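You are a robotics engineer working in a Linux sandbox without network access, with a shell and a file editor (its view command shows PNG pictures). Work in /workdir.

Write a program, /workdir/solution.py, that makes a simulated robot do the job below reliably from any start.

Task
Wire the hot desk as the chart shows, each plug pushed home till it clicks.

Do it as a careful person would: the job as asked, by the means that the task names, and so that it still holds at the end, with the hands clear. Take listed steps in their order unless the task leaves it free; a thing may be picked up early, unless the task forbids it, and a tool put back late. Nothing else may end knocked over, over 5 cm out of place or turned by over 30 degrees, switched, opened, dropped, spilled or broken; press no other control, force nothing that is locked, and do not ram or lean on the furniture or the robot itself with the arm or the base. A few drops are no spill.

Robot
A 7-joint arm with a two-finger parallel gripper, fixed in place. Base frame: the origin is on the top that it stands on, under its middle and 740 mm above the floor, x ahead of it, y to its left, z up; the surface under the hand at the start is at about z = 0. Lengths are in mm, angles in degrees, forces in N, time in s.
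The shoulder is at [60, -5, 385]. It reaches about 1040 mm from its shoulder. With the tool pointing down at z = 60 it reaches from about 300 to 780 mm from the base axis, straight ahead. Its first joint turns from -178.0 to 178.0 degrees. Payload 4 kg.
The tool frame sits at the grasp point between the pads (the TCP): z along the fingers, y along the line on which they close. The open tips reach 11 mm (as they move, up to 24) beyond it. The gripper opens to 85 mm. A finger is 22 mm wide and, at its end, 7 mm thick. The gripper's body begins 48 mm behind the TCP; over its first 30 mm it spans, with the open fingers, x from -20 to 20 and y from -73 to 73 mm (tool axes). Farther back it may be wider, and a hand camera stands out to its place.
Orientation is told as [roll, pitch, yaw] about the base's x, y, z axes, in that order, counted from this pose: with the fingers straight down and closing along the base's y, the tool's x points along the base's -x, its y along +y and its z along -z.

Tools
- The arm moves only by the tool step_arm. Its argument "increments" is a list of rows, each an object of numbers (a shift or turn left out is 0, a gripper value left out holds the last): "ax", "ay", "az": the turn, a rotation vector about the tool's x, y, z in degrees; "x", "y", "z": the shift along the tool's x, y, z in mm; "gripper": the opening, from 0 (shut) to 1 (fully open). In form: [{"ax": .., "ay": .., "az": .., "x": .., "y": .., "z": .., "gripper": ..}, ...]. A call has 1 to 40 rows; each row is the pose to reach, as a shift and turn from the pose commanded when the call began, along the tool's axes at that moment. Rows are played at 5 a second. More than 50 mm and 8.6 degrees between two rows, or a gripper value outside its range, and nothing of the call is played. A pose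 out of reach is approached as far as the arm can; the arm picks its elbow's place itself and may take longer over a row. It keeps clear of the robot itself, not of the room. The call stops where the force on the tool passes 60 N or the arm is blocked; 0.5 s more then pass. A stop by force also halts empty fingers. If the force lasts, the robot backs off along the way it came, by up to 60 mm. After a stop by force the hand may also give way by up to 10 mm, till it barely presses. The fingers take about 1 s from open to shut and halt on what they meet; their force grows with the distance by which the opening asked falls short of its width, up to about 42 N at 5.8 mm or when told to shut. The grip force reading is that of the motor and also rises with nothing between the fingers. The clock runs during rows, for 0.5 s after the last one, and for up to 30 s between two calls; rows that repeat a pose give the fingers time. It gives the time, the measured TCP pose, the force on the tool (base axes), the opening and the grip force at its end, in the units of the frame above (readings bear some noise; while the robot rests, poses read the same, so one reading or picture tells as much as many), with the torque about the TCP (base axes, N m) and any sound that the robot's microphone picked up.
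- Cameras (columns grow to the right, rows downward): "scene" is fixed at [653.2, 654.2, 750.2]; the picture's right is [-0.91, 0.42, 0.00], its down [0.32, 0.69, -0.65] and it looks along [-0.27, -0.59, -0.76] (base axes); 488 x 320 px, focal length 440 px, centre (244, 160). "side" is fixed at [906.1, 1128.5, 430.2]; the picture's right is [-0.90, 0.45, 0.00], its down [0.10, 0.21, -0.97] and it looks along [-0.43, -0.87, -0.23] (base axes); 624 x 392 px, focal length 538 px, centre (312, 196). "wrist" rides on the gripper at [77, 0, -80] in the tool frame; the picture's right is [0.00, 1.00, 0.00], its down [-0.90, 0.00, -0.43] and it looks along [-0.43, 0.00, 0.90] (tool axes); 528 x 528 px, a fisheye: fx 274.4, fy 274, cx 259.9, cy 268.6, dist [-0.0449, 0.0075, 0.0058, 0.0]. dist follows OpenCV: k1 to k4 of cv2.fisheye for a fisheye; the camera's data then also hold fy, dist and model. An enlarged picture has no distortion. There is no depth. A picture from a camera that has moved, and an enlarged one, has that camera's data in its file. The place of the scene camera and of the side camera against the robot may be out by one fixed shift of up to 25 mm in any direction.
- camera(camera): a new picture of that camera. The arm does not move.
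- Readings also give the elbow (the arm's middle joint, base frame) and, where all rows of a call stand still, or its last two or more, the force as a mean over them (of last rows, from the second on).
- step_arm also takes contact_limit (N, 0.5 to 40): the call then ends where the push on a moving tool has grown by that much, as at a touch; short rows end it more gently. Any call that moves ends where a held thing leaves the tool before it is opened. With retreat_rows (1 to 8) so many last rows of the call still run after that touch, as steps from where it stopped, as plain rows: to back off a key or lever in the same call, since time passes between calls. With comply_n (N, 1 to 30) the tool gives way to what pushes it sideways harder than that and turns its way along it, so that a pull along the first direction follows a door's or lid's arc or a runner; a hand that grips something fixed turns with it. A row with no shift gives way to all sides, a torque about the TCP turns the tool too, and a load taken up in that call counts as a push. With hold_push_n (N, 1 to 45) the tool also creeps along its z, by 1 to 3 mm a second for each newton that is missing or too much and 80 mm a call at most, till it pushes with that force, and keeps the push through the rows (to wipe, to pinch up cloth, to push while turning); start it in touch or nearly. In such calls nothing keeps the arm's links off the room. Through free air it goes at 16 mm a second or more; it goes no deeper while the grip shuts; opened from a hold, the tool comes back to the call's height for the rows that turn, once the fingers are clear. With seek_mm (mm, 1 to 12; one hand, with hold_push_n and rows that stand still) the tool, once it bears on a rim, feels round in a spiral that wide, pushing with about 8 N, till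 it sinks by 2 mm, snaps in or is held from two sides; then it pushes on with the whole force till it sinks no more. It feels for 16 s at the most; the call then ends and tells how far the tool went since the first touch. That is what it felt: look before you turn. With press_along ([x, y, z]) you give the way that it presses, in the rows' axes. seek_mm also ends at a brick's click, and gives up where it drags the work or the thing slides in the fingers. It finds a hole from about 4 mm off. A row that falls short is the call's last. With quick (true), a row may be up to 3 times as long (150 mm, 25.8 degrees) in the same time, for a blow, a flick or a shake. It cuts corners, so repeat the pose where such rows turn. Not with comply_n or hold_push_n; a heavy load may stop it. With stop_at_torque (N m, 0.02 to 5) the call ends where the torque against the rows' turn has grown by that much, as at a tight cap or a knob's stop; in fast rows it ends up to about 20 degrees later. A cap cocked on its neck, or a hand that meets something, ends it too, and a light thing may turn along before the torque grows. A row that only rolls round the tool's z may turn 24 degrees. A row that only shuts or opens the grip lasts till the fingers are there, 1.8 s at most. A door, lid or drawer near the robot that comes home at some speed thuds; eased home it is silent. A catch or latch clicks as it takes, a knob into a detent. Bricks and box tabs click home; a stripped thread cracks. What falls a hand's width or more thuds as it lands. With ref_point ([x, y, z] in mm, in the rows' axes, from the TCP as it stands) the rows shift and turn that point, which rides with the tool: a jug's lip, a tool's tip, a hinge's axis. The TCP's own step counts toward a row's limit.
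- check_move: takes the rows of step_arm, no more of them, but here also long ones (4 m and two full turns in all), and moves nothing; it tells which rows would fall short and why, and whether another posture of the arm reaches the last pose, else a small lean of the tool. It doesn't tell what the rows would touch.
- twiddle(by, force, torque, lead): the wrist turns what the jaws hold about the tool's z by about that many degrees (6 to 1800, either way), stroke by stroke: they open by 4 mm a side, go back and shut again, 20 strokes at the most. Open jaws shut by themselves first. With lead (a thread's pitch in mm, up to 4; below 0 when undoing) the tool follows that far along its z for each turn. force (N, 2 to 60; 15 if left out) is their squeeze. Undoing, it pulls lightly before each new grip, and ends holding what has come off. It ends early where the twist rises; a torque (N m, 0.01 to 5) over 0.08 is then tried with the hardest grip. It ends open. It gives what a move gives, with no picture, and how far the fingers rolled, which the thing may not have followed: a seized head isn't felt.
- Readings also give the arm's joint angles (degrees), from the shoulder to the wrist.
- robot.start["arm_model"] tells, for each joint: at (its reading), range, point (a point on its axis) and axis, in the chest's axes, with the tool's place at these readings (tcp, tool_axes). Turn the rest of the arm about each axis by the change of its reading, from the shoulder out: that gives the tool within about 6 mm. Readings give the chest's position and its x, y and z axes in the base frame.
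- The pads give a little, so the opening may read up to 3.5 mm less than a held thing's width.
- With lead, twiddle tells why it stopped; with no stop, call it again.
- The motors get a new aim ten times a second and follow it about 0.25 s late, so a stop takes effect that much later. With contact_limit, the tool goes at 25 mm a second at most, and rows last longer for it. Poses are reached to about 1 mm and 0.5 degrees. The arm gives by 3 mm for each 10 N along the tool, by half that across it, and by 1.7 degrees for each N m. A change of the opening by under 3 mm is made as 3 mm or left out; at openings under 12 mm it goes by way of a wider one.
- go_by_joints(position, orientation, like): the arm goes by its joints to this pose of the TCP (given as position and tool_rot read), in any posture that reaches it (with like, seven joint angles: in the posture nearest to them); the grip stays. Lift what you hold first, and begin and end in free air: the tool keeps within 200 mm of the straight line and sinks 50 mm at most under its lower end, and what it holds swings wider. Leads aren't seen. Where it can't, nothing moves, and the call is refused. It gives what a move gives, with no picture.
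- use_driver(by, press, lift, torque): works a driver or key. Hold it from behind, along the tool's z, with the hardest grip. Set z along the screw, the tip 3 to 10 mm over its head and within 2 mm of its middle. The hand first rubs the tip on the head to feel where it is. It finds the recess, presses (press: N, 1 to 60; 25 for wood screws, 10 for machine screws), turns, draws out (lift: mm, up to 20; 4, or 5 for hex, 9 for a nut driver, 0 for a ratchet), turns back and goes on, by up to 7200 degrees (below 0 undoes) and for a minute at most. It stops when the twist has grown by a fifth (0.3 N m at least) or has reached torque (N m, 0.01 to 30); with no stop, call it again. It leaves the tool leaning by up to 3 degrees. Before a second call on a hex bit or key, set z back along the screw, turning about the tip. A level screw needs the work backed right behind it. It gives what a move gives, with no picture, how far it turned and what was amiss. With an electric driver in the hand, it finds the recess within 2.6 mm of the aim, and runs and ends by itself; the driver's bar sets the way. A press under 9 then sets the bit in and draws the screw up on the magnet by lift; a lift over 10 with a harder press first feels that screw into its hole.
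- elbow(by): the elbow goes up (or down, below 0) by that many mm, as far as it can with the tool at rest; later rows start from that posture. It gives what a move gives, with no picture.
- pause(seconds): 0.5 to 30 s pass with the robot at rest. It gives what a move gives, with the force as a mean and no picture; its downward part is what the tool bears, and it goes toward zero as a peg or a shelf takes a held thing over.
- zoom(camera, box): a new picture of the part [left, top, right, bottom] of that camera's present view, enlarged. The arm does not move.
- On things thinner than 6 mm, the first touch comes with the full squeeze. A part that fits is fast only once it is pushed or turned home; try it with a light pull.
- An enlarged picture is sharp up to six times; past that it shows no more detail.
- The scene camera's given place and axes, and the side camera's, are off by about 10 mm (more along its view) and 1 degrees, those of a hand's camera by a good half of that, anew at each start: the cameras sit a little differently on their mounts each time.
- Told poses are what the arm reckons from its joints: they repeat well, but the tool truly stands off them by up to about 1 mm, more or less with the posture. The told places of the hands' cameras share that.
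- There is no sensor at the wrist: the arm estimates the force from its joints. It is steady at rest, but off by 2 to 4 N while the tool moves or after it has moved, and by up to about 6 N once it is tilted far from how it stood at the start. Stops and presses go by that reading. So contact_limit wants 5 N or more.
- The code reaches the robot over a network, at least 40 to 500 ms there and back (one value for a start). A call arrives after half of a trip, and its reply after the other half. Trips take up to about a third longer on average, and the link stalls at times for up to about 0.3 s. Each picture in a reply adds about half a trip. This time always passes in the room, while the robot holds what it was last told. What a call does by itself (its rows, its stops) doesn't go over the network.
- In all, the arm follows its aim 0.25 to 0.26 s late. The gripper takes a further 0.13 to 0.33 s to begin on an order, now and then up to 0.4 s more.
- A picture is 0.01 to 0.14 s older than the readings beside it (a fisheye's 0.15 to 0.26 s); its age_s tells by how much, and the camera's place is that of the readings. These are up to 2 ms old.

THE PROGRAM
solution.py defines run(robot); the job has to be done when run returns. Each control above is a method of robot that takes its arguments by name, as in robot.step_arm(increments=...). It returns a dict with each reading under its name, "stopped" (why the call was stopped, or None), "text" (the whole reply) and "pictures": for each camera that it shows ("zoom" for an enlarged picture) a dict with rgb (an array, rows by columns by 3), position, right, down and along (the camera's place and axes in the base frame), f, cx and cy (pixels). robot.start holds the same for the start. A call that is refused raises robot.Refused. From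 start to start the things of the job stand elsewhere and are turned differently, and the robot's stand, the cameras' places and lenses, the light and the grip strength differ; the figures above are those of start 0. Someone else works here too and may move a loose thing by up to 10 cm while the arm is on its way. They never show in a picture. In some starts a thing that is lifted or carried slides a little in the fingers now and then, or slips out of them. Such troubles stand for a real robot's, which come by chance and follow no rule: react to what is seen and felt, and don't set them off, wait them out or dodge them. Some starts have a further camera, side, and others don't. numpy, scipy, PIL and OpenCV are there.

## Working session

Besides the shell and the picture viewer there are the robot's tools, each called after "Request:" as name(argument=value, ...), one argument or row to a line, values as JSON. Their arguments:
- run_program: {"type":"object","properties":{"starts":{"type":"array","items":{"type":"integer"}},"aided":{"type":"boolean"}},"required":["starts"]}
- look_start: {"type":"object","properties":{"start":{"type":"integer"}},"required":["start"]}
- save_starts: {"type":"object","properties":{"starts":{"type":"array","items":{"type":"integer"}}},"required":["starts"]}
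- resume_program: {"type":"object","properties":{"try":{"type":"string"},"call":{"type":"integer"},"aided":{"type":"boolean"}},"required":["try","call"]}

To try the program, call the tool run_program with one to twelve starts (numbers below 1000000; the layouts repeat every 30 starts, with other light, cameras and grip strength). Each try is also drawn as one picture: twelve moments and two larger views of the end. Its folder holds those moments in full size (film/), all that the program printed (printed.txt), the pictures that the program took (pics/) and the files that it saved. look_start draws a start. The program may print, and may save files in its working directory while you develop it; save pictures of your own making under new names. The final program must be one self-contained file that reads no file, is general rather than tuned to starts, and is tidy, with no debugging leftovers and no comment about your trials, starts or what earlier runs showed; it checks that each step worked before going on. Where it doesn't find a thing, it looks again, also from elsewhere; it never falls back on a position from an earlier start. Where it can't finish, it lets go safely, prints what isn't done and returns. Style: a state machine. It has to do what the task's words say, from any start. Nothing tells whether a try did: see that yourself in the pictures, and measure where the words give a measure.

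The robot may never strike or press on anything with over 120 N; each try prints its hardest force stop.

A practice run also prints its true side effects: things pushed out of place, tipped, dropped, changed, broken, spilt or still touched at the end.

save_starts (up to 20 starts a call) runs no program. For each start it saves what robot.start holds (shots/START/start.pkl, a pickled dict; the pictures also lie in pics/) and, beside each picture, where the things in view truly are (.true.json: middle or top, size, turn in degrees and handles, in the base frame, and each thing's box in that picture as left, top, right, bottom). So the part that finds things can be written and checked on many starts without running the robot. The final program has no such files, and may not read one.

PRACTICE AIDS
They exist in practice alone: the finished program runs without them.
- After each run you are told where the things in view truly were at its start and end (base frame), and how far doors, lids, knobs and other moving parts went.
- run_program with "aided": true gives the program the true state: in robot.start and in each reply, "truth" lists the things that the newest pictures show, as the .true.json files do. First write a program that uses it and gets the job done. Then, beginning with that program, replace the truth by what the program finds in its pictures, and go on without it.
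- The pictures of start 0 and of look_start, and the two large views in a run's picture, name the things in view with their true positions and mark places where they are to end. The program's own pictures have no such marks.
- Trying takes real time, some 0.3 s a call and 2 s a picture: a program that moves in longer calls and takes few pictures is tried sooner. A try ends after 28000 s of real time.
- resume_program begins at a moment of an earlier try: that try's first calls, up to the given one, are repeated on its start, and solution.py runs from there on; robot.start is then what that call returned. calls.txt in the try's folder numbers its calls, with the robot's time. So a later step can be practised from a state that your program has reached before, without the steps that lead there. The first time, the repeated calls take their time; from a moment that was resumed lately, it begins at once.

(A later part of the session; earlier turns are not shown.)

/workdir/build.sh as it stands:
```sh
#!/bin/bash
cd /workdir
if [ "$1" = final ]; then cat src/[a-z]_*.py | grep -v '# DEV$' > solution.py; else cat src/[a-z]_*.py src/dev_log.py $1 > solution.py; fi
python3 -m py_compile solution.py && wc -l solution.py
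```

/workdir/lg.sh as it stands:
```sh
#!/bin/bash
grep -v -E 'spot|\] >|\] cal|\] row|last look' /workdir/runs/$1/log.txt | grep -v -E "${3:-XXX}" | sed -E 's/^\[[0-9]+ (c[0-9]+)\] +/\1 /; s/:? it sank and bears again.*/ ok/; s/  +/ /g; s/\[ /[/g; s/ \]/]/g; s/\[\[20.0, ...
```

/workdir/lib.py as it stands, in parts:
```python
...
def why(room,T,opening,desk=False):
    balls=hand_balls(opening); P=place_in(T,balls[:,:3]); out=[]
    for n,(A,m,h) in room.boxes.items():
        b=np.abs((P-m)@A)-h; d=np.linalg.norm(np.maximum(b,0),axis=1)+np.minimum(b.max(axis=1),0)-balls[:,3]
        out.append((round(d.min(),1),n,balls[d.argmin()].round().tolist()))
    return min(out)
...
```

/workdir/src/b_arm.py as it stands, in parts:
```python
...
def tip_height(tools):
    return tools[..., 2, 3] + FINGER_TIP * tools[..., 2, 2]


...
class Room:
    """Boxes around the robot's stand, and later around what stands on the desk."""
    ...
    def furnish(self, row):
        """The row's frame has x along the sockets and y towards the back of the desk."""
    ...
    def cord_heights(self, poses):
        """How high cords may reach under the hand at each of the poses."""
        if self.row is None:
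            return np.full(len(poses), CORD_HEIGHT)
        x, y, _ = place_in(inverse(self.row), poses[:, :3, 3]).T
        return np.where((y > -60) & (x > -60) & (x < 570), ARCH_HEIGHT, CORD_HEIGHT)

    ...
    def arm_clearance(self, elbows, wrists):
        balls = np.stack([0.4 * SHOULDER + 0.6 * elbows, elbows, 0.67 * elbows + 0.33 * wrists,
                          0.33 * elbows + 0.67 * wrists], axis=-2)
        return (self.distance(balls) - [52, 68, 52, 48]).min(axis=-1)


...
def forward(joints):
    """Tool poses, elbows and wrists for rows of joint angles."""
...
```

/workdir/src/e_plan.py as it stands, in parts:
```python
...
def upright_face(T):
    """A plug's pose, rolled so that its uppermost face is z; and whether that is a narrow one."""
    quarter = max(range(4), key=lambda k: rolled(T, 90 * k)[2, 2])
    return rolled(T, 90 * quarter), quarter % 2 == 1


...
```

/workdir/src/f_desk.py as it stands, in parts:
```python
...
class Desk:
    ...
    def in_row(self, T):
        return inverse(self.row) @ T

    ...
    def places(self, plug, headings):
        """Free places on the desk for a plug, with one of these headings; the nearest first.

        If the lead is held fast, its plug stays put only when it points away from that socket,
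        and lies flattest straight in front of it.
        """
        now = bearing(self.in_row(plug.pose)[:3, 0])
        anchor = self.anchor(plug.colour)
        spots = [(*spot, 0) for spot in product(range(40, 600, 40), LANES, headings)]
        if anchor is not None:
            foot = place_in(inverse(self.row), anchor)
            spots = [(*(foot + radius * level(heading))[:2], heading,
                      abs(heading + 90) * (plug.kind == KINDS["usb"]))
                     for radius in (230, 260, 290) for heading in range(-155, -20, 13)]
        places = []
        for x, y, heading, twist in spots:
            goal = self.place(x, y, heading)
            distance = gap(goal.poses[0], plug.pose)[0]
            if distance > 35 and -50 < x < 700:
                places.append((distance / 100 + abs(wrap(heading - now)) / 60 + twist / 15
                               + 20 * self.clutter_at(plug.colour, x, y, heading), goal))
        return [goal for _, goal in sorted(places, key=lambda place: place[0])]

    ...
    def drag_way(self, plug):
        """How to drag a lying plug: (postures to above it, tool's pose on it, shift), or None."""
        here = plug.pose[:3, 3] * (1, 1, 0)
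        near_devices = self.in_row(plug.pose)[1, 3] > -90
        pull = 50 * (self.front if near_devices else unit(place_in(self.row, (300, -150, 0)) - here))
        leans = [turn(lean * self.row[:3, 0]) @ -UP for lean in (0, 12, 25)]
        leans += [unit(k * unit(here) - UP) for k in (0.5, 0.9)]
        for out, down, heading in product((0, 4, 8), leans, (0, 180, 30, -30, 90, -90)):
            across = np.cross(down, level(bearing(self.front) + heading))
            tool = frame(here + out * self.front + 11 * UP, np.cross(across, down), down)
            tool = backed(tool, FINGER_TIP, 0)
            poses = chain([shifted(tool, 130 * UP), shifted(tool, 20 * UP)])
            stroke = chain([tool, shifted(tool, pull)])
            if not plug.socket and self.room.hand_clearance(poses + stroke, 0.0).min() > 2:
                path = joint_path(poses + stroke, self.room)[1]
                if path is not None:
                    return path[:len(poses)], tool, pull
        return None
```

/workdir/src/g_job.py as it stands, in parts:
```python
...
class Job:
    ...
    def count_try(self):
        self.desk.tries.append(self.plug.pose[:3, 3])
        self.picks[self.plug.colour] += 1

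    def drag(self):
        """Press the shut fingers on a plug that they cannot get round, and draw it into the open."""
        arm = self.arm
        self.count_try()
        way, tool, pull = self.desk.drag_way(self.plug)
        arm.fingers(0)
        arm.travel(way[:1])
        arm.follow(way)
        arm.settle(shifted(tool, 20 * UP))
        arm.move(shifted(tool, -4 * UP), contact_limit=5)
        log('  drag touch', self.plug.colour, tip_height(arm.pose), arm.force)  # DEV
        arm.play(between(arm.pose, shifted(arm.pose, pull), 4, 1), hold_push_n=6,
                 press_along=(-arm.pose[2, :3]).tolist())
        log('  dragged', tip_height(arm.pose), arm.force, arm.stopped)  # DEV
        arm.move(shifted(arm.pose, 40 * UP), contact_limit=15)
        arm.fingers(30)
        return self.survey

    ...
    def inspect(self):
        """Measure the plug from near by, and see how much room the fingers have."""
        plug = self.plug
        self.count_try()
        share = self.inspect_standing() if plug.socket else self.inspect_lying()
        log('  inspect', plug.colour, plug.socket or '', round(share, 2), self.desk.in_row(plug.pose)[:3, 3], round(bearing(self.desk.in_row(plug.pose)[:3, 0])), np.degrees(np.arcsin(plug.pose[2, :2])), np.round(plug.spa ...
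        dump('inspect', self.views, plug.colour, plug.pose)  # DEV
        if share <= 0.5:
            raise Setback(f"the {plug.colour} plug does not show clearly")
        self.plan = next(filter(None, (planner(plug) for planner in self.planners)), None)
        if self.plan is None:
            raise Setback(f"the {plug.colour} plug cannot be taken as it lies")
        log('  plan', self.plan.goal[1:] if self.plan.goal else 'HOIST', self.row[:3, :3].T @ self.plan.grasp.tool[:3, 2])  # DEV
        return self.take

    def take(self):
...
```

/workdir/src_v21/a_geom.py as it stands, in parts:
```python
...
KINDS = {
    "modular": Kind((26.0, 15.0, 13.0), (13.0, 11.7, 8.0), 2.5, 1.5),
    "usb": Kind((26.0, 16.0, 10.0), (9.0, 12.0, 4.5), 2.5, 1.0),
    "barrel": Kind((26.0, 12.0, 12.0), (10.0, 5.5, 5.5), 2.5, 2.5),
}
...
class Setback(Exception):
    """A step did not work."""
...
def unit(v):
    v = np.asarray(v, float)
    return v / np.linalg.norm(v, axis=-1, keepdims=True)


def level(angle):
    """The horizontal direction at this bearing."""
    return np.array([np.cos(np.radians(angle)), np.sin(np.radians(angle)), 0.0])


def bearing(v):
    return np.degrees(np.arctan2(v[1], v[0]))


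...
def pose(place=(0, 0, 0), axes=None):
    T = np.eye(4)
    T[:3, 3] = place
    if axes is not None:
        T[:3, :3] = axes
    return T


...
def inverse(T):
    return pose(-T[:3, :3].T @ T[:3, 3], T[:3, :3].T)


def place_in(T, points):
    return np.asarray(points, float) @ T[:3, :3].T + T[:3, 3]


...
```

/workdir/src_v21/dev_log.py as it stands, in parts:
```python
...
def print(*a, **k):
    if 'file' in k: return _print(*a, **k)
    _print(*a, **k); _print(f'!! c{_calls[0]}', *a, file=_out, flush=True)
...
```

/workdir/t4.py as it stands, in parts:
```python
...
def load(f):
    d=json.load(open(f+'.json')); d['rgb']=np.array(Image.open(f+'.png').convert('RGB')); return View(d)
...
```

```bash
cd /workdir && python3 - <<'E'
def sub(f,a,b):
    s=open(f).read(); assert s.count(a)==1,(f,a,s.count(a)); open(f,'w').write(s.replace(a,b))
sub('src/f_desk.py','''            spots = [(*(foot + radius * level(heading))[:2], heading,
                      abs(heading + 90) * (plug.kind == KINDS["usb"]))
                     for radius in (230, 260, 290) for heading in range(-155, -20, 13)]
''','''            spots = [(*(foot + radius * level(way))[:2], way + bend, abs(bend) / 12)
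                     for radius in (230, 260, 290) for way in range(-155, -20, 13)
                     for bend in (0, 25, -25)]
''')
sub('src/f_desk.py','''        If the lead is held fast, its plug stays put only when it points away from that socket,
        and lies flattest straight in front of it.
''','''        If the lead is held fast, its plug stays put only when it points away from that socket.
''')
sub('src/f_desk.py','for x, y, heading, twist in spots:','for x, y, heading, strain in spots:')
sub('src/f_desk.py','/ 60 + twist / 15','/ 60 + strain')
sub('src/f_desk.py','''        """How to drag a lying plug: (postures to above it, tool's pose on it, shift), or None."""
        here = plug.pose[:3, 3] * (1, 1, 0)
        near_devices = self.in_row(plug.pose)[1, 3] > -90
        pull = 50 * (self.front if near_devices else unit(place_in(self.row, (300, -150, 0)) - here))
''','''        """How to drag a lying plug: (postures to above it, tool's pose on it, shift), or None.

        It is drawn away from the devices, or rolled off its narrow side, or drawn to the middle.
        """
        here = plug.pose[:3, 3] * (1, 1, 0)
        if self.in_row(plug.pose)[1, 3] > -90:
            pull = 50 * self.front
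        elif upright_face(plug.pose)[1]:
            pull = 25 * level(bearing(plug.pose[:3, 0]) + 90 * (-1) ** len(self.tries))
        else:
            pull = 50 * unit(place_in(self.row, (300, -150, 0)) - here)
''')
sub('src/g_job.py','''        if self.plan is None:
            raise Setback(f"the {plug.colour} plug cannot be taken as it lies")
''','''        if self.plan is None:
            if self.desk.drag_way(plug):
                return self.drag
            raise Setback(f"the {plug.colour} plug cannot be taken as it lies")
''')
sub('src/g_job.py','''        self.count_try()
        way, tool, pull = self.desk.drag_way(self.plug)
''','''        way, tool, pull = self.desk.drag_way(self.plug)
        self.count_try()
''')
E
./build.sh
```

```text
2154 solution.py
```

Request:
run_program(
  starts=[120,122,123,124,125,126,127,131],
)

```text
start 120: the program ran to its end; ended at 1072 s after 573 calls; force stops 0; side effects: none; picture: runs/024_start120/film.png
truly, at the start (base frame, mm): blue lead middle [346.0, 177.0, 4.0]; blue plug middle [464.0, 339.0, 7.0], turned -42.0 degrees; blue plug middle [229.0, 15.0, 7.0], turned 138.0 degrees; white lead middle [369.0, 186.0, 2.0]; white plug middle [540.0, 286.0, 5.0], turned -54.0 degrees; white plug middle [202.0, 82.0, 5.0], turned 132.0 degrees; yellow lead middle [311.0, -13.0, 3.0]; yellow plug middle [416.0, 160.0, 7.0], turned -31.0 degrees; yellow plug middle [207.0, -187.0, 7.0], turned 149.0 degrees; black lead middle [469.0, 100.0, 3.0]; black plug middle [598.0, 254.0, 6.0], turned -40.0 degrees; black plug middle [340.0, -54.0, 6.0], turned 140.0 degrees; wiring chart middle [678.0, -80.0, 140.0], turned -137.0 degrees
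truly, at the end (base frame, mm): blue lead middle [579.0, 78.0, 144.0]; blue plug middle [495.0, 21.0, 52.0], turned 45.0 degrees; blue plug middle [623.0, 149.0, 44.0], turned -136.0 degrees; white lead middle [675.0, 145.0, 129.0]; white plug middle [707.0, 234.0, 38.0], turned 45.0 degrees; white plug middle [591.0, 117.0, 46.0], turned 45.0 degrees; yellow lead middle [436.0, -79.0, 88.0]; yellow plug middle [460.0, -14.0, 52.0], turned 45.0 degrees; yellow plug middle [352.0, -122.0, 42.0], turned 45.0 degrees; black lead middle [619.0, 76.0, 124.0]; black plug middle [654.0, 180.0, 45.0], turned 45.0 degrees; black plug middle [530.0, 56.0, 53.0], turned -45.0 degrees
All plugs are home.

start 122: the program ran to its end; ended at 3697 s after 1828 calls; force stops 1, the hardest at 60 N; side effects: none; picture: runs/024_start122/film.png
truly, at the start (base frame, mm): blue lead middle [328.0, 220.0, 3.0]; blue plug middle [482.0, 352.0, 7.0], turned -50.0 degrees; blue plug middle [173.0, 91.0, 7.0], turned 134.0 degrees; white lead middle [310.0, 253.0, 4.0]; white plug middle [433.0, 409.0, 5.0], turned -47.0 degrees; white plug middle [242.0, 70.0, 5.0], turned 169.0 degrees; yellow lead middle [434.0, 162.0, 3.0]; yellow plug middle [586.0, 297.0, 7.0], turned -49.0 degrees; yellow plug middle [283.0, 28.0, 7.0], turned 132.0 degrees; black lead middle [384.0, 93.0, 3.0]; black plug middle [532.0, 229.0, 6.0], turned -50.0 degrees; black plug middle [244.0, -50.0, 6.0], turned 137.0 degrees; corner brush middle [641.0, 511.0, 11.0], turned 45.0 degrees; thumb nut middle [693.0, 459.0, 7.0], turned 45.0 degrees
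truly, at the end (base frame, mm): blue lead middle [325.0, 224.0, 3.0]; blue plug middle [482.0, 352.0, 7.0], turned -50.0 degrees; blue plug middle [172.0, 91.0, 7.0], turned 134.0 degrees; white lead middle [306.0, 256.0, 3.0]; white plug middle [433.0, 409.0, 5.0], turned -47.0 degrees; white plug middle [233.0, 77.0, 5.0], turned 177.0 degrees; yellow lead middle [372.0, 87.0, 21.0]; yellow plug middle [369.0, 132.0, 9.0], turned 50.0 degrees; yellow plug middle [386.0, 96.0, 12.0], turned -125.0 degrees; black lead middle [389.0, 88.0, 3.0]; black plug middle [532.0, 229.0, 6.0], turned -46.0 degrees; black plug middle [244.0, -51.0, 6.0], turned 134.0 degrees; wiring chart middle [612.0, -17.0, 140.0], turned -140.0 degrees
take: the yellow plug has shifted far in the fingers
insert: the yellow plug has shifted far in the fingers
insert: the yellow plug has shifted far in the fingers
take: the yellow plug has shifted far in the fingers
insert: the yellow plug has shifted far in the fingers
take: the yellow plug has shifted far in the fingers
take: the yellow plug has shifted far in the fingers
inspect: the arm was held up on its way (None)
take: the yellow plug has shifted far in the fingers
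take: the yellow plug has moved
inspect: the yellow plug does not show clearly
take: the yellow plug has moved
inspect: the yellow plug does not show clearly
inspect: the yellow plug does not show clearly
take: the yellow plug has moved
inspect: the yellow plug does not show clearly
inspect: the yellow plug does not show clearly
take: the yellow plug has shifted far in the fingers
take: the yellow plug has shifted far in the fingers
insert: the yellow plug has shifted far in the fingers
take: the yellow plug has shifted far in the fingers
take: the yellow plug does not come up
inspect: the yellow plug does not show clearly
take: the yellow plug has shifted far in the fingers
insert: the yellow plug has shifted far in the fingers
take: the yellow plug has shifted far in the fingers
take: the yellow plug has shifted far in the fingers
insert: the yellow plug has shifted far in the fingers
insert: the yellow plug has shifted far in the fingers
insert: the yellow plug has shifted far in the fingers
inspect: the yellow plug does not show clearly
Not done: blue lead at panel DATA, blue lead at dock DATA, white lead at dock USB, white lead at light USB, yellow lead at panel PHONE, yellow lead at phone LINE, black lead at panel POWER, black lead at dock POWER

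start 123: the program ran to its end; ended at 2780 s after 1518 calls; force stops 1, the hardest at 60 N; side effects: none; picture: runs/024_start123/film.png
truly, at the start (base frame, mm): blue lead middle [341.0, 127.0, 3.0]; blue plug middle [478.0, 276.0, 7.0], turned -42.0 degrees; blue plug middle [205.0, -23.0, 7.0], turned 138.0 degrees; white lead middle [308.0, 178.0, 2.0]; white plug middle [442.0, 328.0, 5.0], turned -42.0 degrees; white plug middle [175.0, 28.0, 5.0], turned 138.0 degrees; yellow lead middle [361.0, 30.0, 3.0]; yellow plug middle [477.0, 196.0, 7.0], turned -35.0 degrees; yellow plug middle [244.0, -136.0, 7.0], turned 145.0 degrees; black lead middle [447.0, 84.0, 4.0]; black plug middle [605.0, 207.0, 6.0], turned -49.0 degrees; black plug middle [275.0, -21.0, 6.0], turned 116.0 degrees; wiring chart middle [699.0, -67.0, 140.0], turned -139.0 degrees
truly, at the end (base frame, mm): blue lead middle [594.0, 64.0, 129.0]; blue plug middle [623.0, 148.0, 44.0], turned 45.0 degrees; blue plug middle [495.0, 21.0, 52.0], turned 45.0 degrees; white lead middle [675.0, 150.0, 133.0]; white plug middle [708.0, 233.0, 38.0], turned 45.0 degrees; white plug middle [591.0, 117.0, 45.0], turned 45.0 degrees; yellow lead middle [409.0, -49.0, 60.0]; yellow plug middle [352.0, -122.0, 42.0], turned -134.0 degrees; yellow plug middle [460.0, -14.0, 52.0], turned 45.0 degrees; black lead middle [609.0, 190.0, 14.0]; black plug middle [734.0, 149.0, 7.0], turned -138.0 degrees; black plug middle [565.0, 52.0, 46.0], turned -178.0 degrees
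The yellow plug has come loose from panel PHONE.
push_home: the blue plug does not click into dock DATA
inspect: the black plug does not show clearly
inspect: the black plug is no longer there
inspect: the black plug does not show clearly
inspect: the black plug does not show clearly
inspect: the black plug does not show clearly
inspect: the black plug is no longer there
inspect: the black plug is no longer there
inspect: the black plug is no longer there
inspect: the black plug is no longer there
choose: no plug can be taken to its socket
inspect: the black plug does not show clearly
choose: no plug can be taken to its socket
choose: no plug can be taken to its socket
choose: no plug can be taken to its socket
choose: no plug can be taken to its socket
choose: no plug can be taken to its socket
choose: no plug can be taken to its socket
choose: no plug can be taken to its socket
choose: no plug can be taken to its socket
choose: no plug can be taken to its socket
choose: no plug can be taken to its socket
choose: no plug can be taken to its socket
choose: no plug can be taken to its socket
choose: no plug can be taken to its socket
choose: no plug can be taken to its socket
choose: no plug can be taken to its socket
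choose: no plug can be taken to its socket
choose: no plug can be taken to its socket
choose: no plug can be taken to its socket
Not done: black lead at panel POWER, black lead at dock POWER

start 124: the program ran to its end; ended at 1258 s after 619 calls; force stops 0; side effects: none; picture: runs/024_start124/film.png
truly, at the start (base frame, mm): blue lead middle [596.0, 151.0, 3.0]; blue plug middle [395.0, 180.0, 7.0], turned 82.0 degrees; blue plug middle [796.0, 121.0, 7.0], turned -98.0 degrees; white lead middle [500.0, 278.0, 3.0]; white plug middle [308.0, 323.0, 5.0], turned 88.0 degrees; white plug middle [686.0, 206.0, 6.0], turned -114.0 degrees; yellow lead middle [701.0, 238.0, 3.0]; yellow plug middle [499.0, 242.0, 7.0], turned 89.0 degrees; yellow plug middle [904.0, 233.0, 7.0], turned -91.0 degrees; black lead middle [579.0, 296.0, 4.0]; black plug middle [380.0, 283.0, 6.0], turned 98.0 degrees; black plug middle [779.0, 295.0, 6.0], turned -90.0 degrees
truly, at the end (base frame, mm): blue lead middle [527.0, 395.0, 99.0]; blue plug middle [405.0, 385.0, 44.0], turned 180.0 degrees; blue plug middle [585.0, 385.0, 52.0], turned 180.0 degrees; white lead middle [417.0, 376.0, 62.0]; white plug middle [285.0, 385.0, 38.0], turned -1.0 degrees; white plug middle [450.0, 385.0, 46.0], turned 178.0 degrees; yellow lead middle [720.0, 420.0, 140.0]; yellow plug middle [635.0, 385.0, 52.0], turned 180.0 degrees; yellow plug middle [787.0, 385.0, 42.0], turned 180.0 degrees; black lead middle [468.0, 389.0, 66.0]; black plug middle [360.0, 385.0, 45.0], turned 0.0 degrees; black plug middle [535.0, 385.0, 53.0], turned -180.0 degrees
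take: the yellow plug has slipped out
The white plug has come loose from dock USB.
All plugs are home.

start 125: the program ran to its end; ended at 1502 s after 757 calls; force stops 0; side effects: none; picture: runs/024_start125/film.png
truly, at the start (base frame, mm): blue lead middle [560.0, 111.0, 3.0]; blue plug middle [358.0, 102.0, 7.0], turned 92.0 degrees; blue plug middle [762.0, 119.0, 7.0], turned -88.0 degrees; white lead middle [501.0, 218.0, 2.0]; white plug middle [301.0, 228.0, 5.0], turned 87.0 degrees; white plug middle [701.0, 207.0, 5.0], turned -93.0 degrees; yellow lead middle [704.0, 242.0, 3.0]; yellow plug middle [503.0, 263.0, 7.0], turned 84.0 degrees; yellow plug middle [905.0, 220.0, 7.0], turned -96.0 degrees; black lead middle [683.0, 318.0, 3.0]; black plug middle [482.0, 326.0, 6.0], turned 88.0 degrees; black plug middle [883.0, 310.0, 6.0], turned -92.0 degrees; axle plate middle [95.0, 440.0, 14.0], turned 90.0 degrees; plate rest middle [95.0, 395.0, 5.0], turned 0.0 degrees; axle plate middle [95.0, 350.0, 14.0], turned 90.0 degrees; wiring chart middle [509.0, 587.0, 140.0], turned -5.0 degrees
truly, at the end (base frame, mm): blue lead middle [475.0, 422.0, 94.0]; blue plug middle [405.0, 385.0, 44.0], turned -180.0 degrees; blue plug middle [585.0, 385.0, 52.0], turned 180.0 degrees; white lead middle [355.0, 437.0, 112.0]; white plug middle [285.0, 385.0, 38.0], turned -180.0 degrees; white plug middle [450.0, 385.0, 46.0], turned 180.0 degrees; yellow lead middle [721.0, 420.0, 140.0]; yellow plug middle [635.0, 385.0, 51.0], turned -180.0 degrees; yellow plug middle [787.0, 385.0, 42.0], turned 180.0 degrees; black lead middle [466.0, 397.0, 72.0]; black plug middle [360.0, 385.0, 45.0], turned 0.0 degrees; black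 plug middle [536.0, 384.0, 54.0], turned 180.0 degrees
take: the fingers met something beside the black plug
take: the fingers met something beside the black plug
The black plug has come loose from panel POWER.
All plugs are home.

start 126: the program ran to its end; ended at 1171 s after 127 calls; force stops 0; side effects: none; picture: runs/024_start126/film.png
truly, at the start (base frame, mm): blue lead middle [264.0, 147.0, 3.0]; blue plug middle [383.0, 311.0, 7.0], turned -36.0 degrees; blue plug middle [145.0, -16.0, 7.0], turned 144.0 degrees; white lead middle [430.0, 214.0, 2.0]; white plug middle [546.0, 377.0, 5.0], turned -35.0 degrees; white plug middle [313.0, 50.0, 5.0], turned 145.0 degrees; yellow lead middle [350.0, 5.0, 3.0]; yellow plug middle [477.0, 162.0, 7.0], turned -39.0 degrees; yellow plug middle [222.0, -153.0, 7.0], turned 141.0 degrees; black lead middle [461.0, 91.0, 3.0]; black plug middle [597.0, 238.0, 6.0], turned -44.0 degrees; black plug middle [333.0, -64.0, 6.0], turned 143.0 degrees; wiring chart middle [616.0, -131.0, 140.0], turned -128.0 degrees
truly, at the end (base frame, mm): blue lead middle [264.0, 147.0, 3.0]; blue plug middle [383.0, 311.0, 7.0], turned -36.0 degrees; blue plug middle [145.0, -16.0, 7.0], turned 144.0 degrees; white lead middle [430.0, 214.0, 2.0]; white plug middle [546.0, 377.0, 5.0], turned -35.0 degrees; white plug middle [313.0, 50.0, 5.0], turned 145.0 degrees; yellow lead middle [364.0, -90.0, 54.0]; yellow plug middle [460.0, -15.0, 57.0], turned 45.0 degrees; yellow plug middle [192.0, -147.0, 7.0], turned 122.0 degrees; black lead middle [461.0, 91.0, 3.0]; black plug middle [597.0, 238.0, 6.0], turned -44.0 degrees; black plug middle [333.0, -64.0, 6.0], turned 142.0 degrees;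 wiring chart middle [616.0, -131.0, 140.0], turned -128.0 degrees
inspect: no free way for the arm
survey: the desk cannot be looked at
survey: the desk cannot be looked at
survey: the desk cannot be looked at
survey: the desk cannot be looked at
survey: the desk cannot be looked at
survey: the desk cannot be looked at
survey: the desk cannot be looked at
survey: the desk cannot be looked at
survey: the desk cannot be looked at
survey: the desk cannot be looked at
survey: the desk cannot be looked at
survey: the desk cannot be looked at
survey: the desk cannot be looked at
survey: the desk cannot be looked at
survey: the desk cannot be looked at
survey: the desk cannot be looked at
survey: the desk cannot be looked at
survey: the desk cannot be looked at
survey: the desk cannot be looked at
survey: the desk cannot be looked at
survey: the desk cannot be looked at
survey: the desk cannot be looked at
survey: the desk cannot be looked at
survey: the desk cannot be looked at
survey: the desk cannot be looked at
survey: the desk cannot be looked at
survey: the desk cannot be looked at
survey: the desk cannot be looked at
survey: the desk cannot be looked at
finish: no free way for the arm
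finish: no free way for the arm
finish: no free way for the arm
finish: no free way for the arm
finish: no free way for the arm
Not done: blue lead at panel DATA, blue lead at dock DATA, white lead at dock USB, white lead at light USB, yellow lead at panel PHONE, yellow lead at phone LINE, black lead at panel POWER, black lead at dock POWER

start 127: the program ran to its end; ended at 1160 s after 535 calls; force stops 0; side effects: none; picture: runs/024_start127/film.png
truly, at the start (base frame, mm): blue lead middle [639.0, 112.0, 3.0]; blue plug middle [447.0, 46.0, 7.0], turned 109.0 degrees; blue plug middle [830.0, 178.0, 7.0], turned -71.0 degrees; white lead middle [478.0, 171.0, 2.0]; white plug middle [286.0, 112.0, 5.0], turned 107.0 degrees; white plug middle [669.0, 230.0, 5.0], turned -73.0 degrees; yellow lead middle [638.0, 255.0, 3.0]; yellow plug middle [435.0, 261.0, 7.0], turned 88.0 degrees; yellow plug middle [840.0, 249.0, 7.0], turned -92.0 degrees; black lead middle [533.0, 295.0, 3.0]; black plug middle [333.0, 303.0, 6.0], turned 88.0 degrees; black plug middle [734.0, 286.0, 6.0], turned -92.0 degrees; wiring chart middle [477.0, 589.0, 140.0], turned -6.0 degrees; thumb nut middle [135.0, 265.0, 7.0], turned 180.0 degrees; corner brush middle [135.0, 192.0, 11.0], turned 180.0 degrees; axle plate middle [95.0, 350.0, 14.0], turned 90.0 degrees
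truly, at the end (base frame, mm): blue lead middle [491.0, 433.0, 126.0]; blue plug middle [405.0, 385.0, 44.0], turned 180.0 degrees; blue plug middle [585.0, 385.0, 52.0], turned -180.0 degrees; white lead middle [346.0, 416.0, 130.0]; white plug middle [285.0, 385.0, 38.0], turned 180.0 degrees; white plug middle [450.0, 385.0, 46.0], turned 180.0 degrees; yellow lead middle [695.0, 416.0, 92.0]; yellow plug middle [635.0, 385.0, 52.0], turned -180.0 degrees; yellow plug middle [788.0, 385.0, 42.0], turned 180.0 degrees; black lead middle [445.0, 435.0, 127.0]; black plug middle [360.0, 385.0, 45.0], turned 180.0 degrees; black plug middle [535.0, 385.0, 54.0], turned -180.0 degrees
All plugs are home.

start 131: the program ran to its end; ended at 1841 s after 437 calls; force stops 0; side effects: none; picture: runs/024_start131/film.png
truly, at the start (base frame, mm): blue lead middle [525.0, 248.0, 3.0]; blue plug middle [678.0, 381.0, 7.0], turned -49.0 degrees; blue plug middle [371.0, 118.0, 7.0], turned 131.0 degrees; white lead middle [331.0, 168.0, 2.0]; white plug middle [442.0, 335.0, 5.0], turned -34.0 degrees; white plug middle [220.0, 1.0, 5.0], turned 146.0 degrees; yellow lead middle [338.0, 18.0, 5.0]; yellow plug middle [411.0, 206.0, 8.0], turned -10.0 degrees; yellow plug middle [236.0, -156.0, 7.0], turned 150.0 degrees; black lead middle [435.0, 61.0, 3.0]; black plug middle [573.0, 206.0, 6.0], turned -44.0 degrees; black plug middle [297.0, -85.0, 6.0], turned 137.0 degrees; wiring chart middle [681.0, -50.0, 140.0], turned -138.0 degrees; corner brush middle [677.0, 476.0, 11.0], turned 45.0 degrees; thumb nut middle [728.0, 424.0, 7.0], turned 45.0 degrees
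truly, at the end (base frame, mm): blue lead middle [527.0, 241.0, 3.0]; blue plug middle [675.0, 379.0, 7.0], turned -48.0 degrees; blue plug middle [371.0, 115.0, 7.0], turned 122.0 degrees; white lead middle [331.0, 168.0, 2.0]; white plug middle [442.0, 335.0, 5.0], turned -34.0 degrees; white plug middle [220.0, 1.0, 5.0], turned 146.0 degrees; yellow lead middle [443.0, -74.0, 83.0]; yellow plug middle [460.0, -14.0, 51.0], turned 45.0 degrees; yellow plug middle [352.0, -122.0, 42.0], turned 45.0 degrees; black lead middle [617.0, 93.0, 140.0]; black plug middle [654.0, 180.0, 45.0], turned 45.0 degrees; black plug middle [531.0, 56.0, 53.0], turned 45.0 degrees; wiring chart middle [681.0, -50.0, 140.0], turned -138.0 degrees; corner brush middle [677.0, 476.0, 11.0], turned 45.0 degrees; thumb nut middle [728.0, 424.0, 7.0], turned 45.0 degrees
survey: the desk cannot be looked at
survey: the desk cannot be looked at
survey: the desk cannot be looked at
survey: the desk cannot be looked at
survey: the desk cannot be looked at
survey: the desk cannot be looked at
survey: the desk cannot be looked at
survey: the desk cannot be looked at
survey: the desk cannot be looked at
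survey: the desk cannot be looked at
survey: the desk cannot be looked at
survey: the desk cannot be looked at
survey: the desk cannot be looked at
survey: the desk cannot be looked at
survey: the desk cannot be looked at
survey: the desk cannot be looked at
survey: the desk cannot be looked at
survey: the desk cannot be looked at
survey: the desk cannot be looked at
survey: the desk cannot be looked at
survey: the desk cannot be looked at
survey: the desk cannot be looked at
survey: the desk cannot be looked at
survey: the desk cannot be looked at
survey: the desk cannot be looked at
survey: the desk cannot be looked at
survey: the desk cannot be looked at
survey: the desk cannot be looked at
survey: the desk cannot be looked at
survey: the desk cannot be looked at
finish: no free way for the arm
finish: no free way for the arm
finish: no free way for the arm
finish: no free way for the arm
finish: no free way for the arm
Not done: blue lead at panel DATA, blue lead at dock DATA, white lead at dock USB, white lead at light USB
```

```bash
cd /workdir; ./lg.sh 024_start126 140 'survey: the|finish:' | tail -12; ./lg.sh 024_start131 140 'survey: the|finish:' | tail -8; python3 - <<'E'
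from lib import *
for r in ('024_start126','024_start131'):
    f=sorted(glob.glob(f'runs/{r}/s[0-9]*.pkl'),key=lambda f:int(f.split('/s')[-1][:-4]))[-1]
    name,row,picks,heeded,tries,home,standing,a,wide=pickle.load(open(f,'rb'))
    room=Room(); room.furnish(row)
    T,e,w=forward(a['joints'][None])
    print(f,a['joints'],a['pose'][:3,3],a['pose'][:3,2],'tip',tip_height(a['pose']),why(room,T[0],40),'arm',room.arm_clearance(e,w),'cords',room.cord_heights(T),(inverse(row)@a['pose'])[:3,3])
    print(np.array(a['trail'][-3:]))
E
```

```text
c41 drift [0.8 0.6 0.7] looks 6 miss 0.0 0.1 row [671.7 197.8 0.2] -135.0
c59 inspect yellow 0.9 [164.9 -112.7 6.3] -174 [-0.8 -0.0] 
c59 plan ('panel DATA', False) [-0.8 -0.0 -0.5]
c73 hold 15.1 0.6 0.3 0 
c83 hold 14.8 0.6 1.1 0 
c85 light panel DATA 6.4 [-0.6 0.0]
c88 parked 7.6
c89 eased [-0.7 0.0 5.7] 7.6
c90 eased, open [-0.3 -0.3 -0.1] 7.7
!! c92 inspect: no free way for the arm
!! c127 Not done: blue lead at panel DATA, blue lead at dock DATA, white lead at dock USB, white lead at light USB, yellow lead at panel PHO
c368 plan ('panel POWER', True) [0.6 -0.4 -0.5]
c382 hold 12.0 0.7 -0.2 0 
c392 hold 12.0 0.8 -0.7 0 
c394 light panel POWER 4.0 [-0.1 -0.4]
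c397 push panel POWER 22 0 10.9 ['snap'] [-0.2 -0.4]
c399 eased [-1.3 -0.2 6.2] 10.9
c400 eased, open [-0.7 0.6 2.9] 11.7
!! c437 Not done: blue lead at panel DATA, blue lead at dock DATA, white lead at dock USB, white lead at light USB
runs/024_start126/s121.pkl [104.8  60.6  76.2 140.  121.8 -26.2 -32.6] [339.6 105.9 169.3] [ 0.42 -0.41 -0.81] tip 149.8347351729478 (np.float64(134.1), 'stand', [102.0, -15.0, -102.0, 0.0]) arm [-31.85] cords [150.] [ 300.13 -169.44  169.01]
[[ 46.14  36.6   43.74 130.12 130.28 -28.51  -8.56]
 [ 51.22  40.51  40.13 134.88 118.47  -2.85  -4.7 ]
 [ 51.47  45.64  36.21 136.48 133.66  11.09 -25.46]]
runs/024_start131/s431.pkl [ 96.4  58.8  68.4 121.6 144.4 -31.3 -57.5] [409.8 177.6 170. ] [ 0.41 -0.41 -0.82] tip 150.36443668851055 (np.float64(173.4), 'panel', [-11.0, -27.0, 24.0, 0.0]) arm [-3.16] cords [150.] [ 249.21 -170.52  170.09]
[[ 44.13  38.85  40.78 108.92 147.61 -42.24 -30.91]
 [ 59.27  48.06  49.85 116.6  145.41 -21.25 -37.15]
 [ 64.32  55.55  51.19 118.93 147.74 -11.33 -46.11]]
```

```bash
cd /workdir && ./lg.sh 024_start122 130 'seen|eased|  plan |!!.*shifted' | head -75
```

```text
c48 drift [-0.4 0.7 0.6] looks 6 miss 0.2 3.9 row [705.7 302.8 -0.6] -134.9
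c62 inspect yellow 0.9 [491.0 -104.8 7.4] -3 [-0.4 -2.2] [[10.0, 20.0], [20.0, 20.0]]
c77 hold 14.8 0.7 0.1 0 
c89 hold 14.8 0.6 0.5 0 
c91 light panel SPARE -0.8 [-1.4 0.7]
c92 firm 5.5
c95 parked 5.5
c103 inspect yellow panel SPARE 1.0 [399.7 -0.2 59.1] 176 [-89.4 -0.5] 
c118 hold 13.2 0.2 -1.8 0 
c146 inspect yellow 0.9 [80.0 -118.0 8.3] -120 [0.1 88.5] 
c166 hold 12.7 0.7 1.4 0 
c174 hold 12.7 0.1 -0.8 0 
c203 inspect yellow 0.8 [252.0 -105.8 7.4] 83 [-1.5 0.1] 
c218 hold 14.8 0.4 0.3 0 
c230 hold 15.3 0.2 0.3 0 
c263 inspect yellow 0.8 [398.4 -129.7 14.7] 78 [-18.3 -34.5] [[2.5, 2.5], [2.5, 2.5]]
c279 shut 19 19.6
c282 hold 19.6 0.3 -1.0 -23 
c306 inspect yellow 0.8 [359.7 -145.1 12.2] 42 [-16.1 -9.1] [[20.0, 2.5], [20.0, 20.0]]
c321 shut 24 15.3
c324 hold 15.3 0.5 -0.3 0 
c333 hold 14.8 0.2 -0.1 0 
c363 inspect yellow 0.9 [335.3 -83.4 11.2] -172 [0.6 -15.3] [[20.0, 5.5], [20.0, 20.0]]
c377 shut 30 15.3
c409 inspect yellow 0.8 [146.7 -88.4 13.8] 20 [-5.4 14.7] [[20.0, 20.0], [20.0, 2.5]]
c421 shut 34 15.3
c424 hold 15.3 0.4 0.1 0 
c435 hold 15.3 0.4 0.7 0 
c437 light panel SPARE -3.1 [0.5 -0.5]
c438 firm -3.2
c439 seek -2.6 [11.1 -2.0] 
c440 firm -2.6
c444 hold 14.8 0.5 0.2 0 
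c446 light panel SPARE 1.6 [-1.1 2.2]
c447 firm 5.2
c450 parked 5.4
c460 inspect yellow panel SPARE 0.9 [400.2 -0.7 58.4] 130 [-88.4 -0.9] 
c475 hold 13.2 0.4 11.3 0 
c505 inspect yellow 0.9 [430.0 -151.1 10.0] 38 [-12.3 -1.8] 
c517 hold 14.8 0.2 -0.3 0 
c544 inspect yellow 0.9 [392.9 -110.6 9.9] 33 [-12.0 -2.2] 
c565 hold 15.3 0.6 -0.0 0 
c573 hold 14.8 0.5 -0.3 0 
c575 light panel SPARE -2.9 [-0.0 -0.4]
c576 firm -3.0
c577 seek 5.2 [-1.4 0.0] ok
c579 parked 5.8
!! c587 inspect: the arm was held up on its way (None)
c601 inspect yellow panel SPARE 1.0 [401.7 -1.0 57.6] 162 [-85.8 -3.9] 
c613 hold 13.2 0.1 -0.7 0 
c642 inspect yellow 0.9 [362.1 -108.9 9.2] -172 [-0.3 30.2] [[2.5, 20.0], [2.5, 20.0]]
!! c655 take: the yellow plug has moved
c675 inspect yellow 0.2 [400.2 -53.7 10.3] 110 [-4.7 40.1] [[2.5, 2.5], [2.5, 2.5]]
!! c675 inspect: the yellow plug does not show clearly
c709 inspect yellow 0.9 [362 -108.5 9.2] -172 [-0.4 30.9] [[2.5, 20.0], [2.5, 20.0]]
!! c716 take: the yellow plug has moved
c746 inspect yellow 0.3 [400.5 -53.2 11.6] 110 [13.5 -33.6] [[2.5, 2.5], [2.5, 2.5]]
!! c746 inspect: the yellow plug does not show clearly
c777 inspect yellow 0.2 [409.8 -55.7 10.2] 90 [-12.2 -4.3] [[2.5, 20.0], [2.5, 20.0]]
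!! c777 inspect: the yellow plug does not show clearly
c808 inspect yellow 0.9 [361.9 -108.5 9.2] -172 [-0.4 30.9] [[2.5, 20.0], [2.5, 20.0]]
!! c817 take: the yellow plug has moved
c847 inspect yellow 0.2 [400.6 -54.1 10.4] 110 [-5.2 42.6] [[2.5, 2.5], [2.5, 2.5]]
!! c847 inspect: the yellow plug does not show clearly
c875 inspect yellow 0.3 [-89.2 -200.0 23.1] 63 [-49.4 7.2] [[2.5, 20.0], [2.5, 20.0]]
!! c875 inspect: the yellow plug does not show clearly
c904 inspect yellow 0.6 [403.1 -53.0 14.5] 108 [30.3 36.9] [[2.5, 3.0], [2.5, 20.0]]
c922 shut 65 15.5
c958 inspect yellow 0.6 [184.1 -118.3 7.4] 171 [-0.7 -1.3] [[2.5, 2.5], [2.5, 20.0]]
c974 hold 15.3 0.3 0.7 0 
c1002 inspect yellow 0.7 [439.1 -137.0 7.2] -16 [-0.2 0.3] [[20.0, 2.5], [20.0, 20.0]]
c1017 hold 15.3 0.3 -3.1 0 
c1051 inspect yellow 0.9 [394.8 -189.1 8.8] -80 [2.8 -86.6] 
c1069 hold 13.2 0.7 0.1 0 
c1077 hold 13.2 0.1 0.5 0 
```

```bash
cd /workdir && ./lg.sh 024_start123 130 'seen|eased|!!.*choose|hold 1[0-9.]+ 0.[5-9][0-9]* -?0.[0-9] -?[01] ' | head -90
```

```text
c47 drift [0.6 0.6 0.3] looks 7 miss 0.0 0.2 row [706.8 233.9 0.1] -134.8
c53 no plan direct_plan yellow [586 -66.] 8
c67 inspect yellow 0.9 [587.0 -67.1 6.4] 10 [-0.5 0.3] 
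c67 plan (None, False) [0.6 0.2 -0.7]
c106 inspect yellow 0.9 [562.2 -110.3 6.5] -9 [-0.3 1.0] 
c106 plan ('panel PHONE', False) [0.8 -0.1 -0.5]
c131 light panel PHONE 7.9 [0.0 -0.3]
c132 parked 8.0
c140 inspect yellow panel PHONE 1.0 [350.3 -0.3 58.4] 109 [-88.6 -0.4] 
c140 plan ('phone LINE', True) [0.4 0.0 -0.8]
c162 light phone LINE 8.6 [0.1 0.4]
c186 inspect yellow 0.9 [265.1 -99.5 7.3] -147 [-0.0 89.9] 
c186 plan ('panel PHONE', True) [-0.5 -0.3 -0.7]
c214 light panel PHONE 1.0 [0.7 -0.4]
c215 firm 1.0
c216 seek 6.9 [-2.2 0.0] ok
c218 push panel PHONE 22 0 7.4 [] [-2.1 -0.1]
c219 push panel PHONE 25 0 7.7 [] [-2.1 -0.3]
c220 push panel PHONE 25 3 9.3 [] [-3.1 -0.0]
c221 push panel PHONE 25 -3 9.6 [] [-2.0 -0.1]
c222 push panel PHONE 25 6 10.9 [] [-2.7 -0.1]
c223 push panel PHONE 25 -6 15.5 ['snap'] [-0.0 0.1]
c226 heard pop step_arm
c227 withdraw off [-0.2 0.7 -4.9] None [0.7 1.3 -1.7]
!! c235 The yellow plug has come loose from panel PHONE.
c256 astray yellow
c263 inspect yellow phone LINE 1.0 [502.9 -0.3 42.5] 139 [-88.9 -0.8] 
c263 plan HOIST [0.4 0.0 -0.8]
c273 heard pop step_arm
c316 inspect yellow 0.9 [212.0 -144.2 7.0] 89 [-3.3 -0.7] 
c316 plan ('panel PHONE', False) [0.0 0.7 -0.6]
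c344 light panel PHONE 6.8 [-0.1 -0.5]
c345 parked 8.0
c356 inspect yellow panel PHONE 1.0 [350.4 -0.0 58.3] 162 [-89.2 -0.7] 
c356 plan ('phone LINE', True) [0.4 0.0 -0.8]
c378 light phone LINE 8.4 [0.0 0.3]
c402 no plan direct_plan yellow [320 -48.] -22
c402 no plan detour_plan yellow [320 -48.] -22
c407 stopped step_arm stopped in row 2: the force on the tool passed its limit at 60 N (the readings are from after the stop); the
c407 drag touch yellow 19.5 [2.5 3 5.4]
c408 dragged 8.1 [0.6 0.1 -0.5]
c427 no plan direct_plan yellow [318 -68.] -8
c438 inspect yellow 0.9 [317.4 -69.5 8.4] -14 [-0.1 69.9] [[20.0, 5.5], [20.0, 20.0]]
c438 plan (None, False) [-0.1 -0.1 -0.9]
c458 shut 30 13.3
c461 hold 13.3 0.7 -1.5 0 
c499 inspect yellow 0.9 [329.8 -132.2 11.2] -84 [16.7 61.4] [[2.5, 2.5], [20.0, 2.5]]
c499 plan (None, False) [-0.1 -0.3 -0.9]
c513 shut 35 14.1
c547 inspect yellow 0.9 [307.7 -158.1 11.1] -83 [-11.3 72.8] [[2.5, 2.5], [20.0, 20.0]]
c547 plan ('panel PHONE', True) [-0.0 -0.7 -0.7]
c569 shut 40 13.3
c588 light panel PHONE 8.3 [0.5 -0.1]
c613 no plan direct_plan black [714 -164.] 135
c613 no plan direct_plan black [770 -220.] -45
c622 inspect blue 0.9 [534.5 -174.4 6.4] 3 [-0.2 0.3] 
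c622 plan ('panel DATA', True) [0.8 0.0 -0.5]
c649 light panel DATA 7.7 [0.2 -0.6]
c652 push panel DATA 22 0 13.2 ['snap'] [-0.0 -0.5]
c682 inspect blue 0.9 [129.4 -186.4 6.5] -108 [-0.9 0.0] 
c682 plan ('dock DATA', True) [-0.2 -0.7 -0.6]
c705 light dock DATA 0.4 [-0.3 -0.6]
c706 firm 1.4
c707 seek 5.8 [0.1 -8.7] 
c709 push dock DATA 22 0 11.1 [] [0.0 -12.1]
c710 push dock DATA 25 0 11.1 [] [-0.0 -12.2]
c711 push dock DATA 25 3 11.7 [] [0.0 -12.8]
c712 push dock DATA 25 -3 11.1 [] [0.0 -11.4]
c713 push dock DATA 25 6 13.5 [] [-0.1 -12.]
c714 push dock DATA 25 -6 12.5 [] [-0.1 -8.7]
c715 push dock DATA 31 0 15.7 [] [-0.0 -7.5]
c716 push dock DATA 31 3 16.2 [] [-0.2 -7.7]
c717 push dock DATA 31 -3 15.2 [] [-0.0 -6.8]
!! c717 push_home: the blue plug does not click into dock DATA
c758 inspect blue 0.9 [51.7 -113.5 7.0] -132 [-3.6 0.5] 
c758 plan ('dock DATA', True) [-0.4 -0.5 -0.7]
c785 light dock DATA 4.6 [-0.0 -1.9]
c788 push dock DATA 22 0 7.7 [] [-0.2 -1.5]
c789 push dock DATA 25 0 8.0 [] [-0.2 -1.6]
c790 push dock DATA 25 3 8.5 [] [-0.4 -2.3]
c791 push dock DATA 25 -3 13.6 ['snap'] [-0.6 -0.6]
c813 no plan direct_plan black [770 -220.] -45
c823 inspect white 0.9 [120.0 -254.3 4.9] -177 [-0.1 1.0] 
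c823 plan ('light USB', True) [-0.7 -0.0 -0.6]
c855 light light USB 3.2 [-0.2 -1.3]
c858 push light USB 22 0 10.1 ['snap'] [-0.4 -1.3]
c890 inspect white 0.9 [250.6 -117.9 4.9] -44 [-0.0 -0.3] 
c890 plan ('dock USB', True) [0.5 -0.5 -0.6]
c917 light dock USB 2.6 [-0.2 -0.3]
c918 firm 5.1
```

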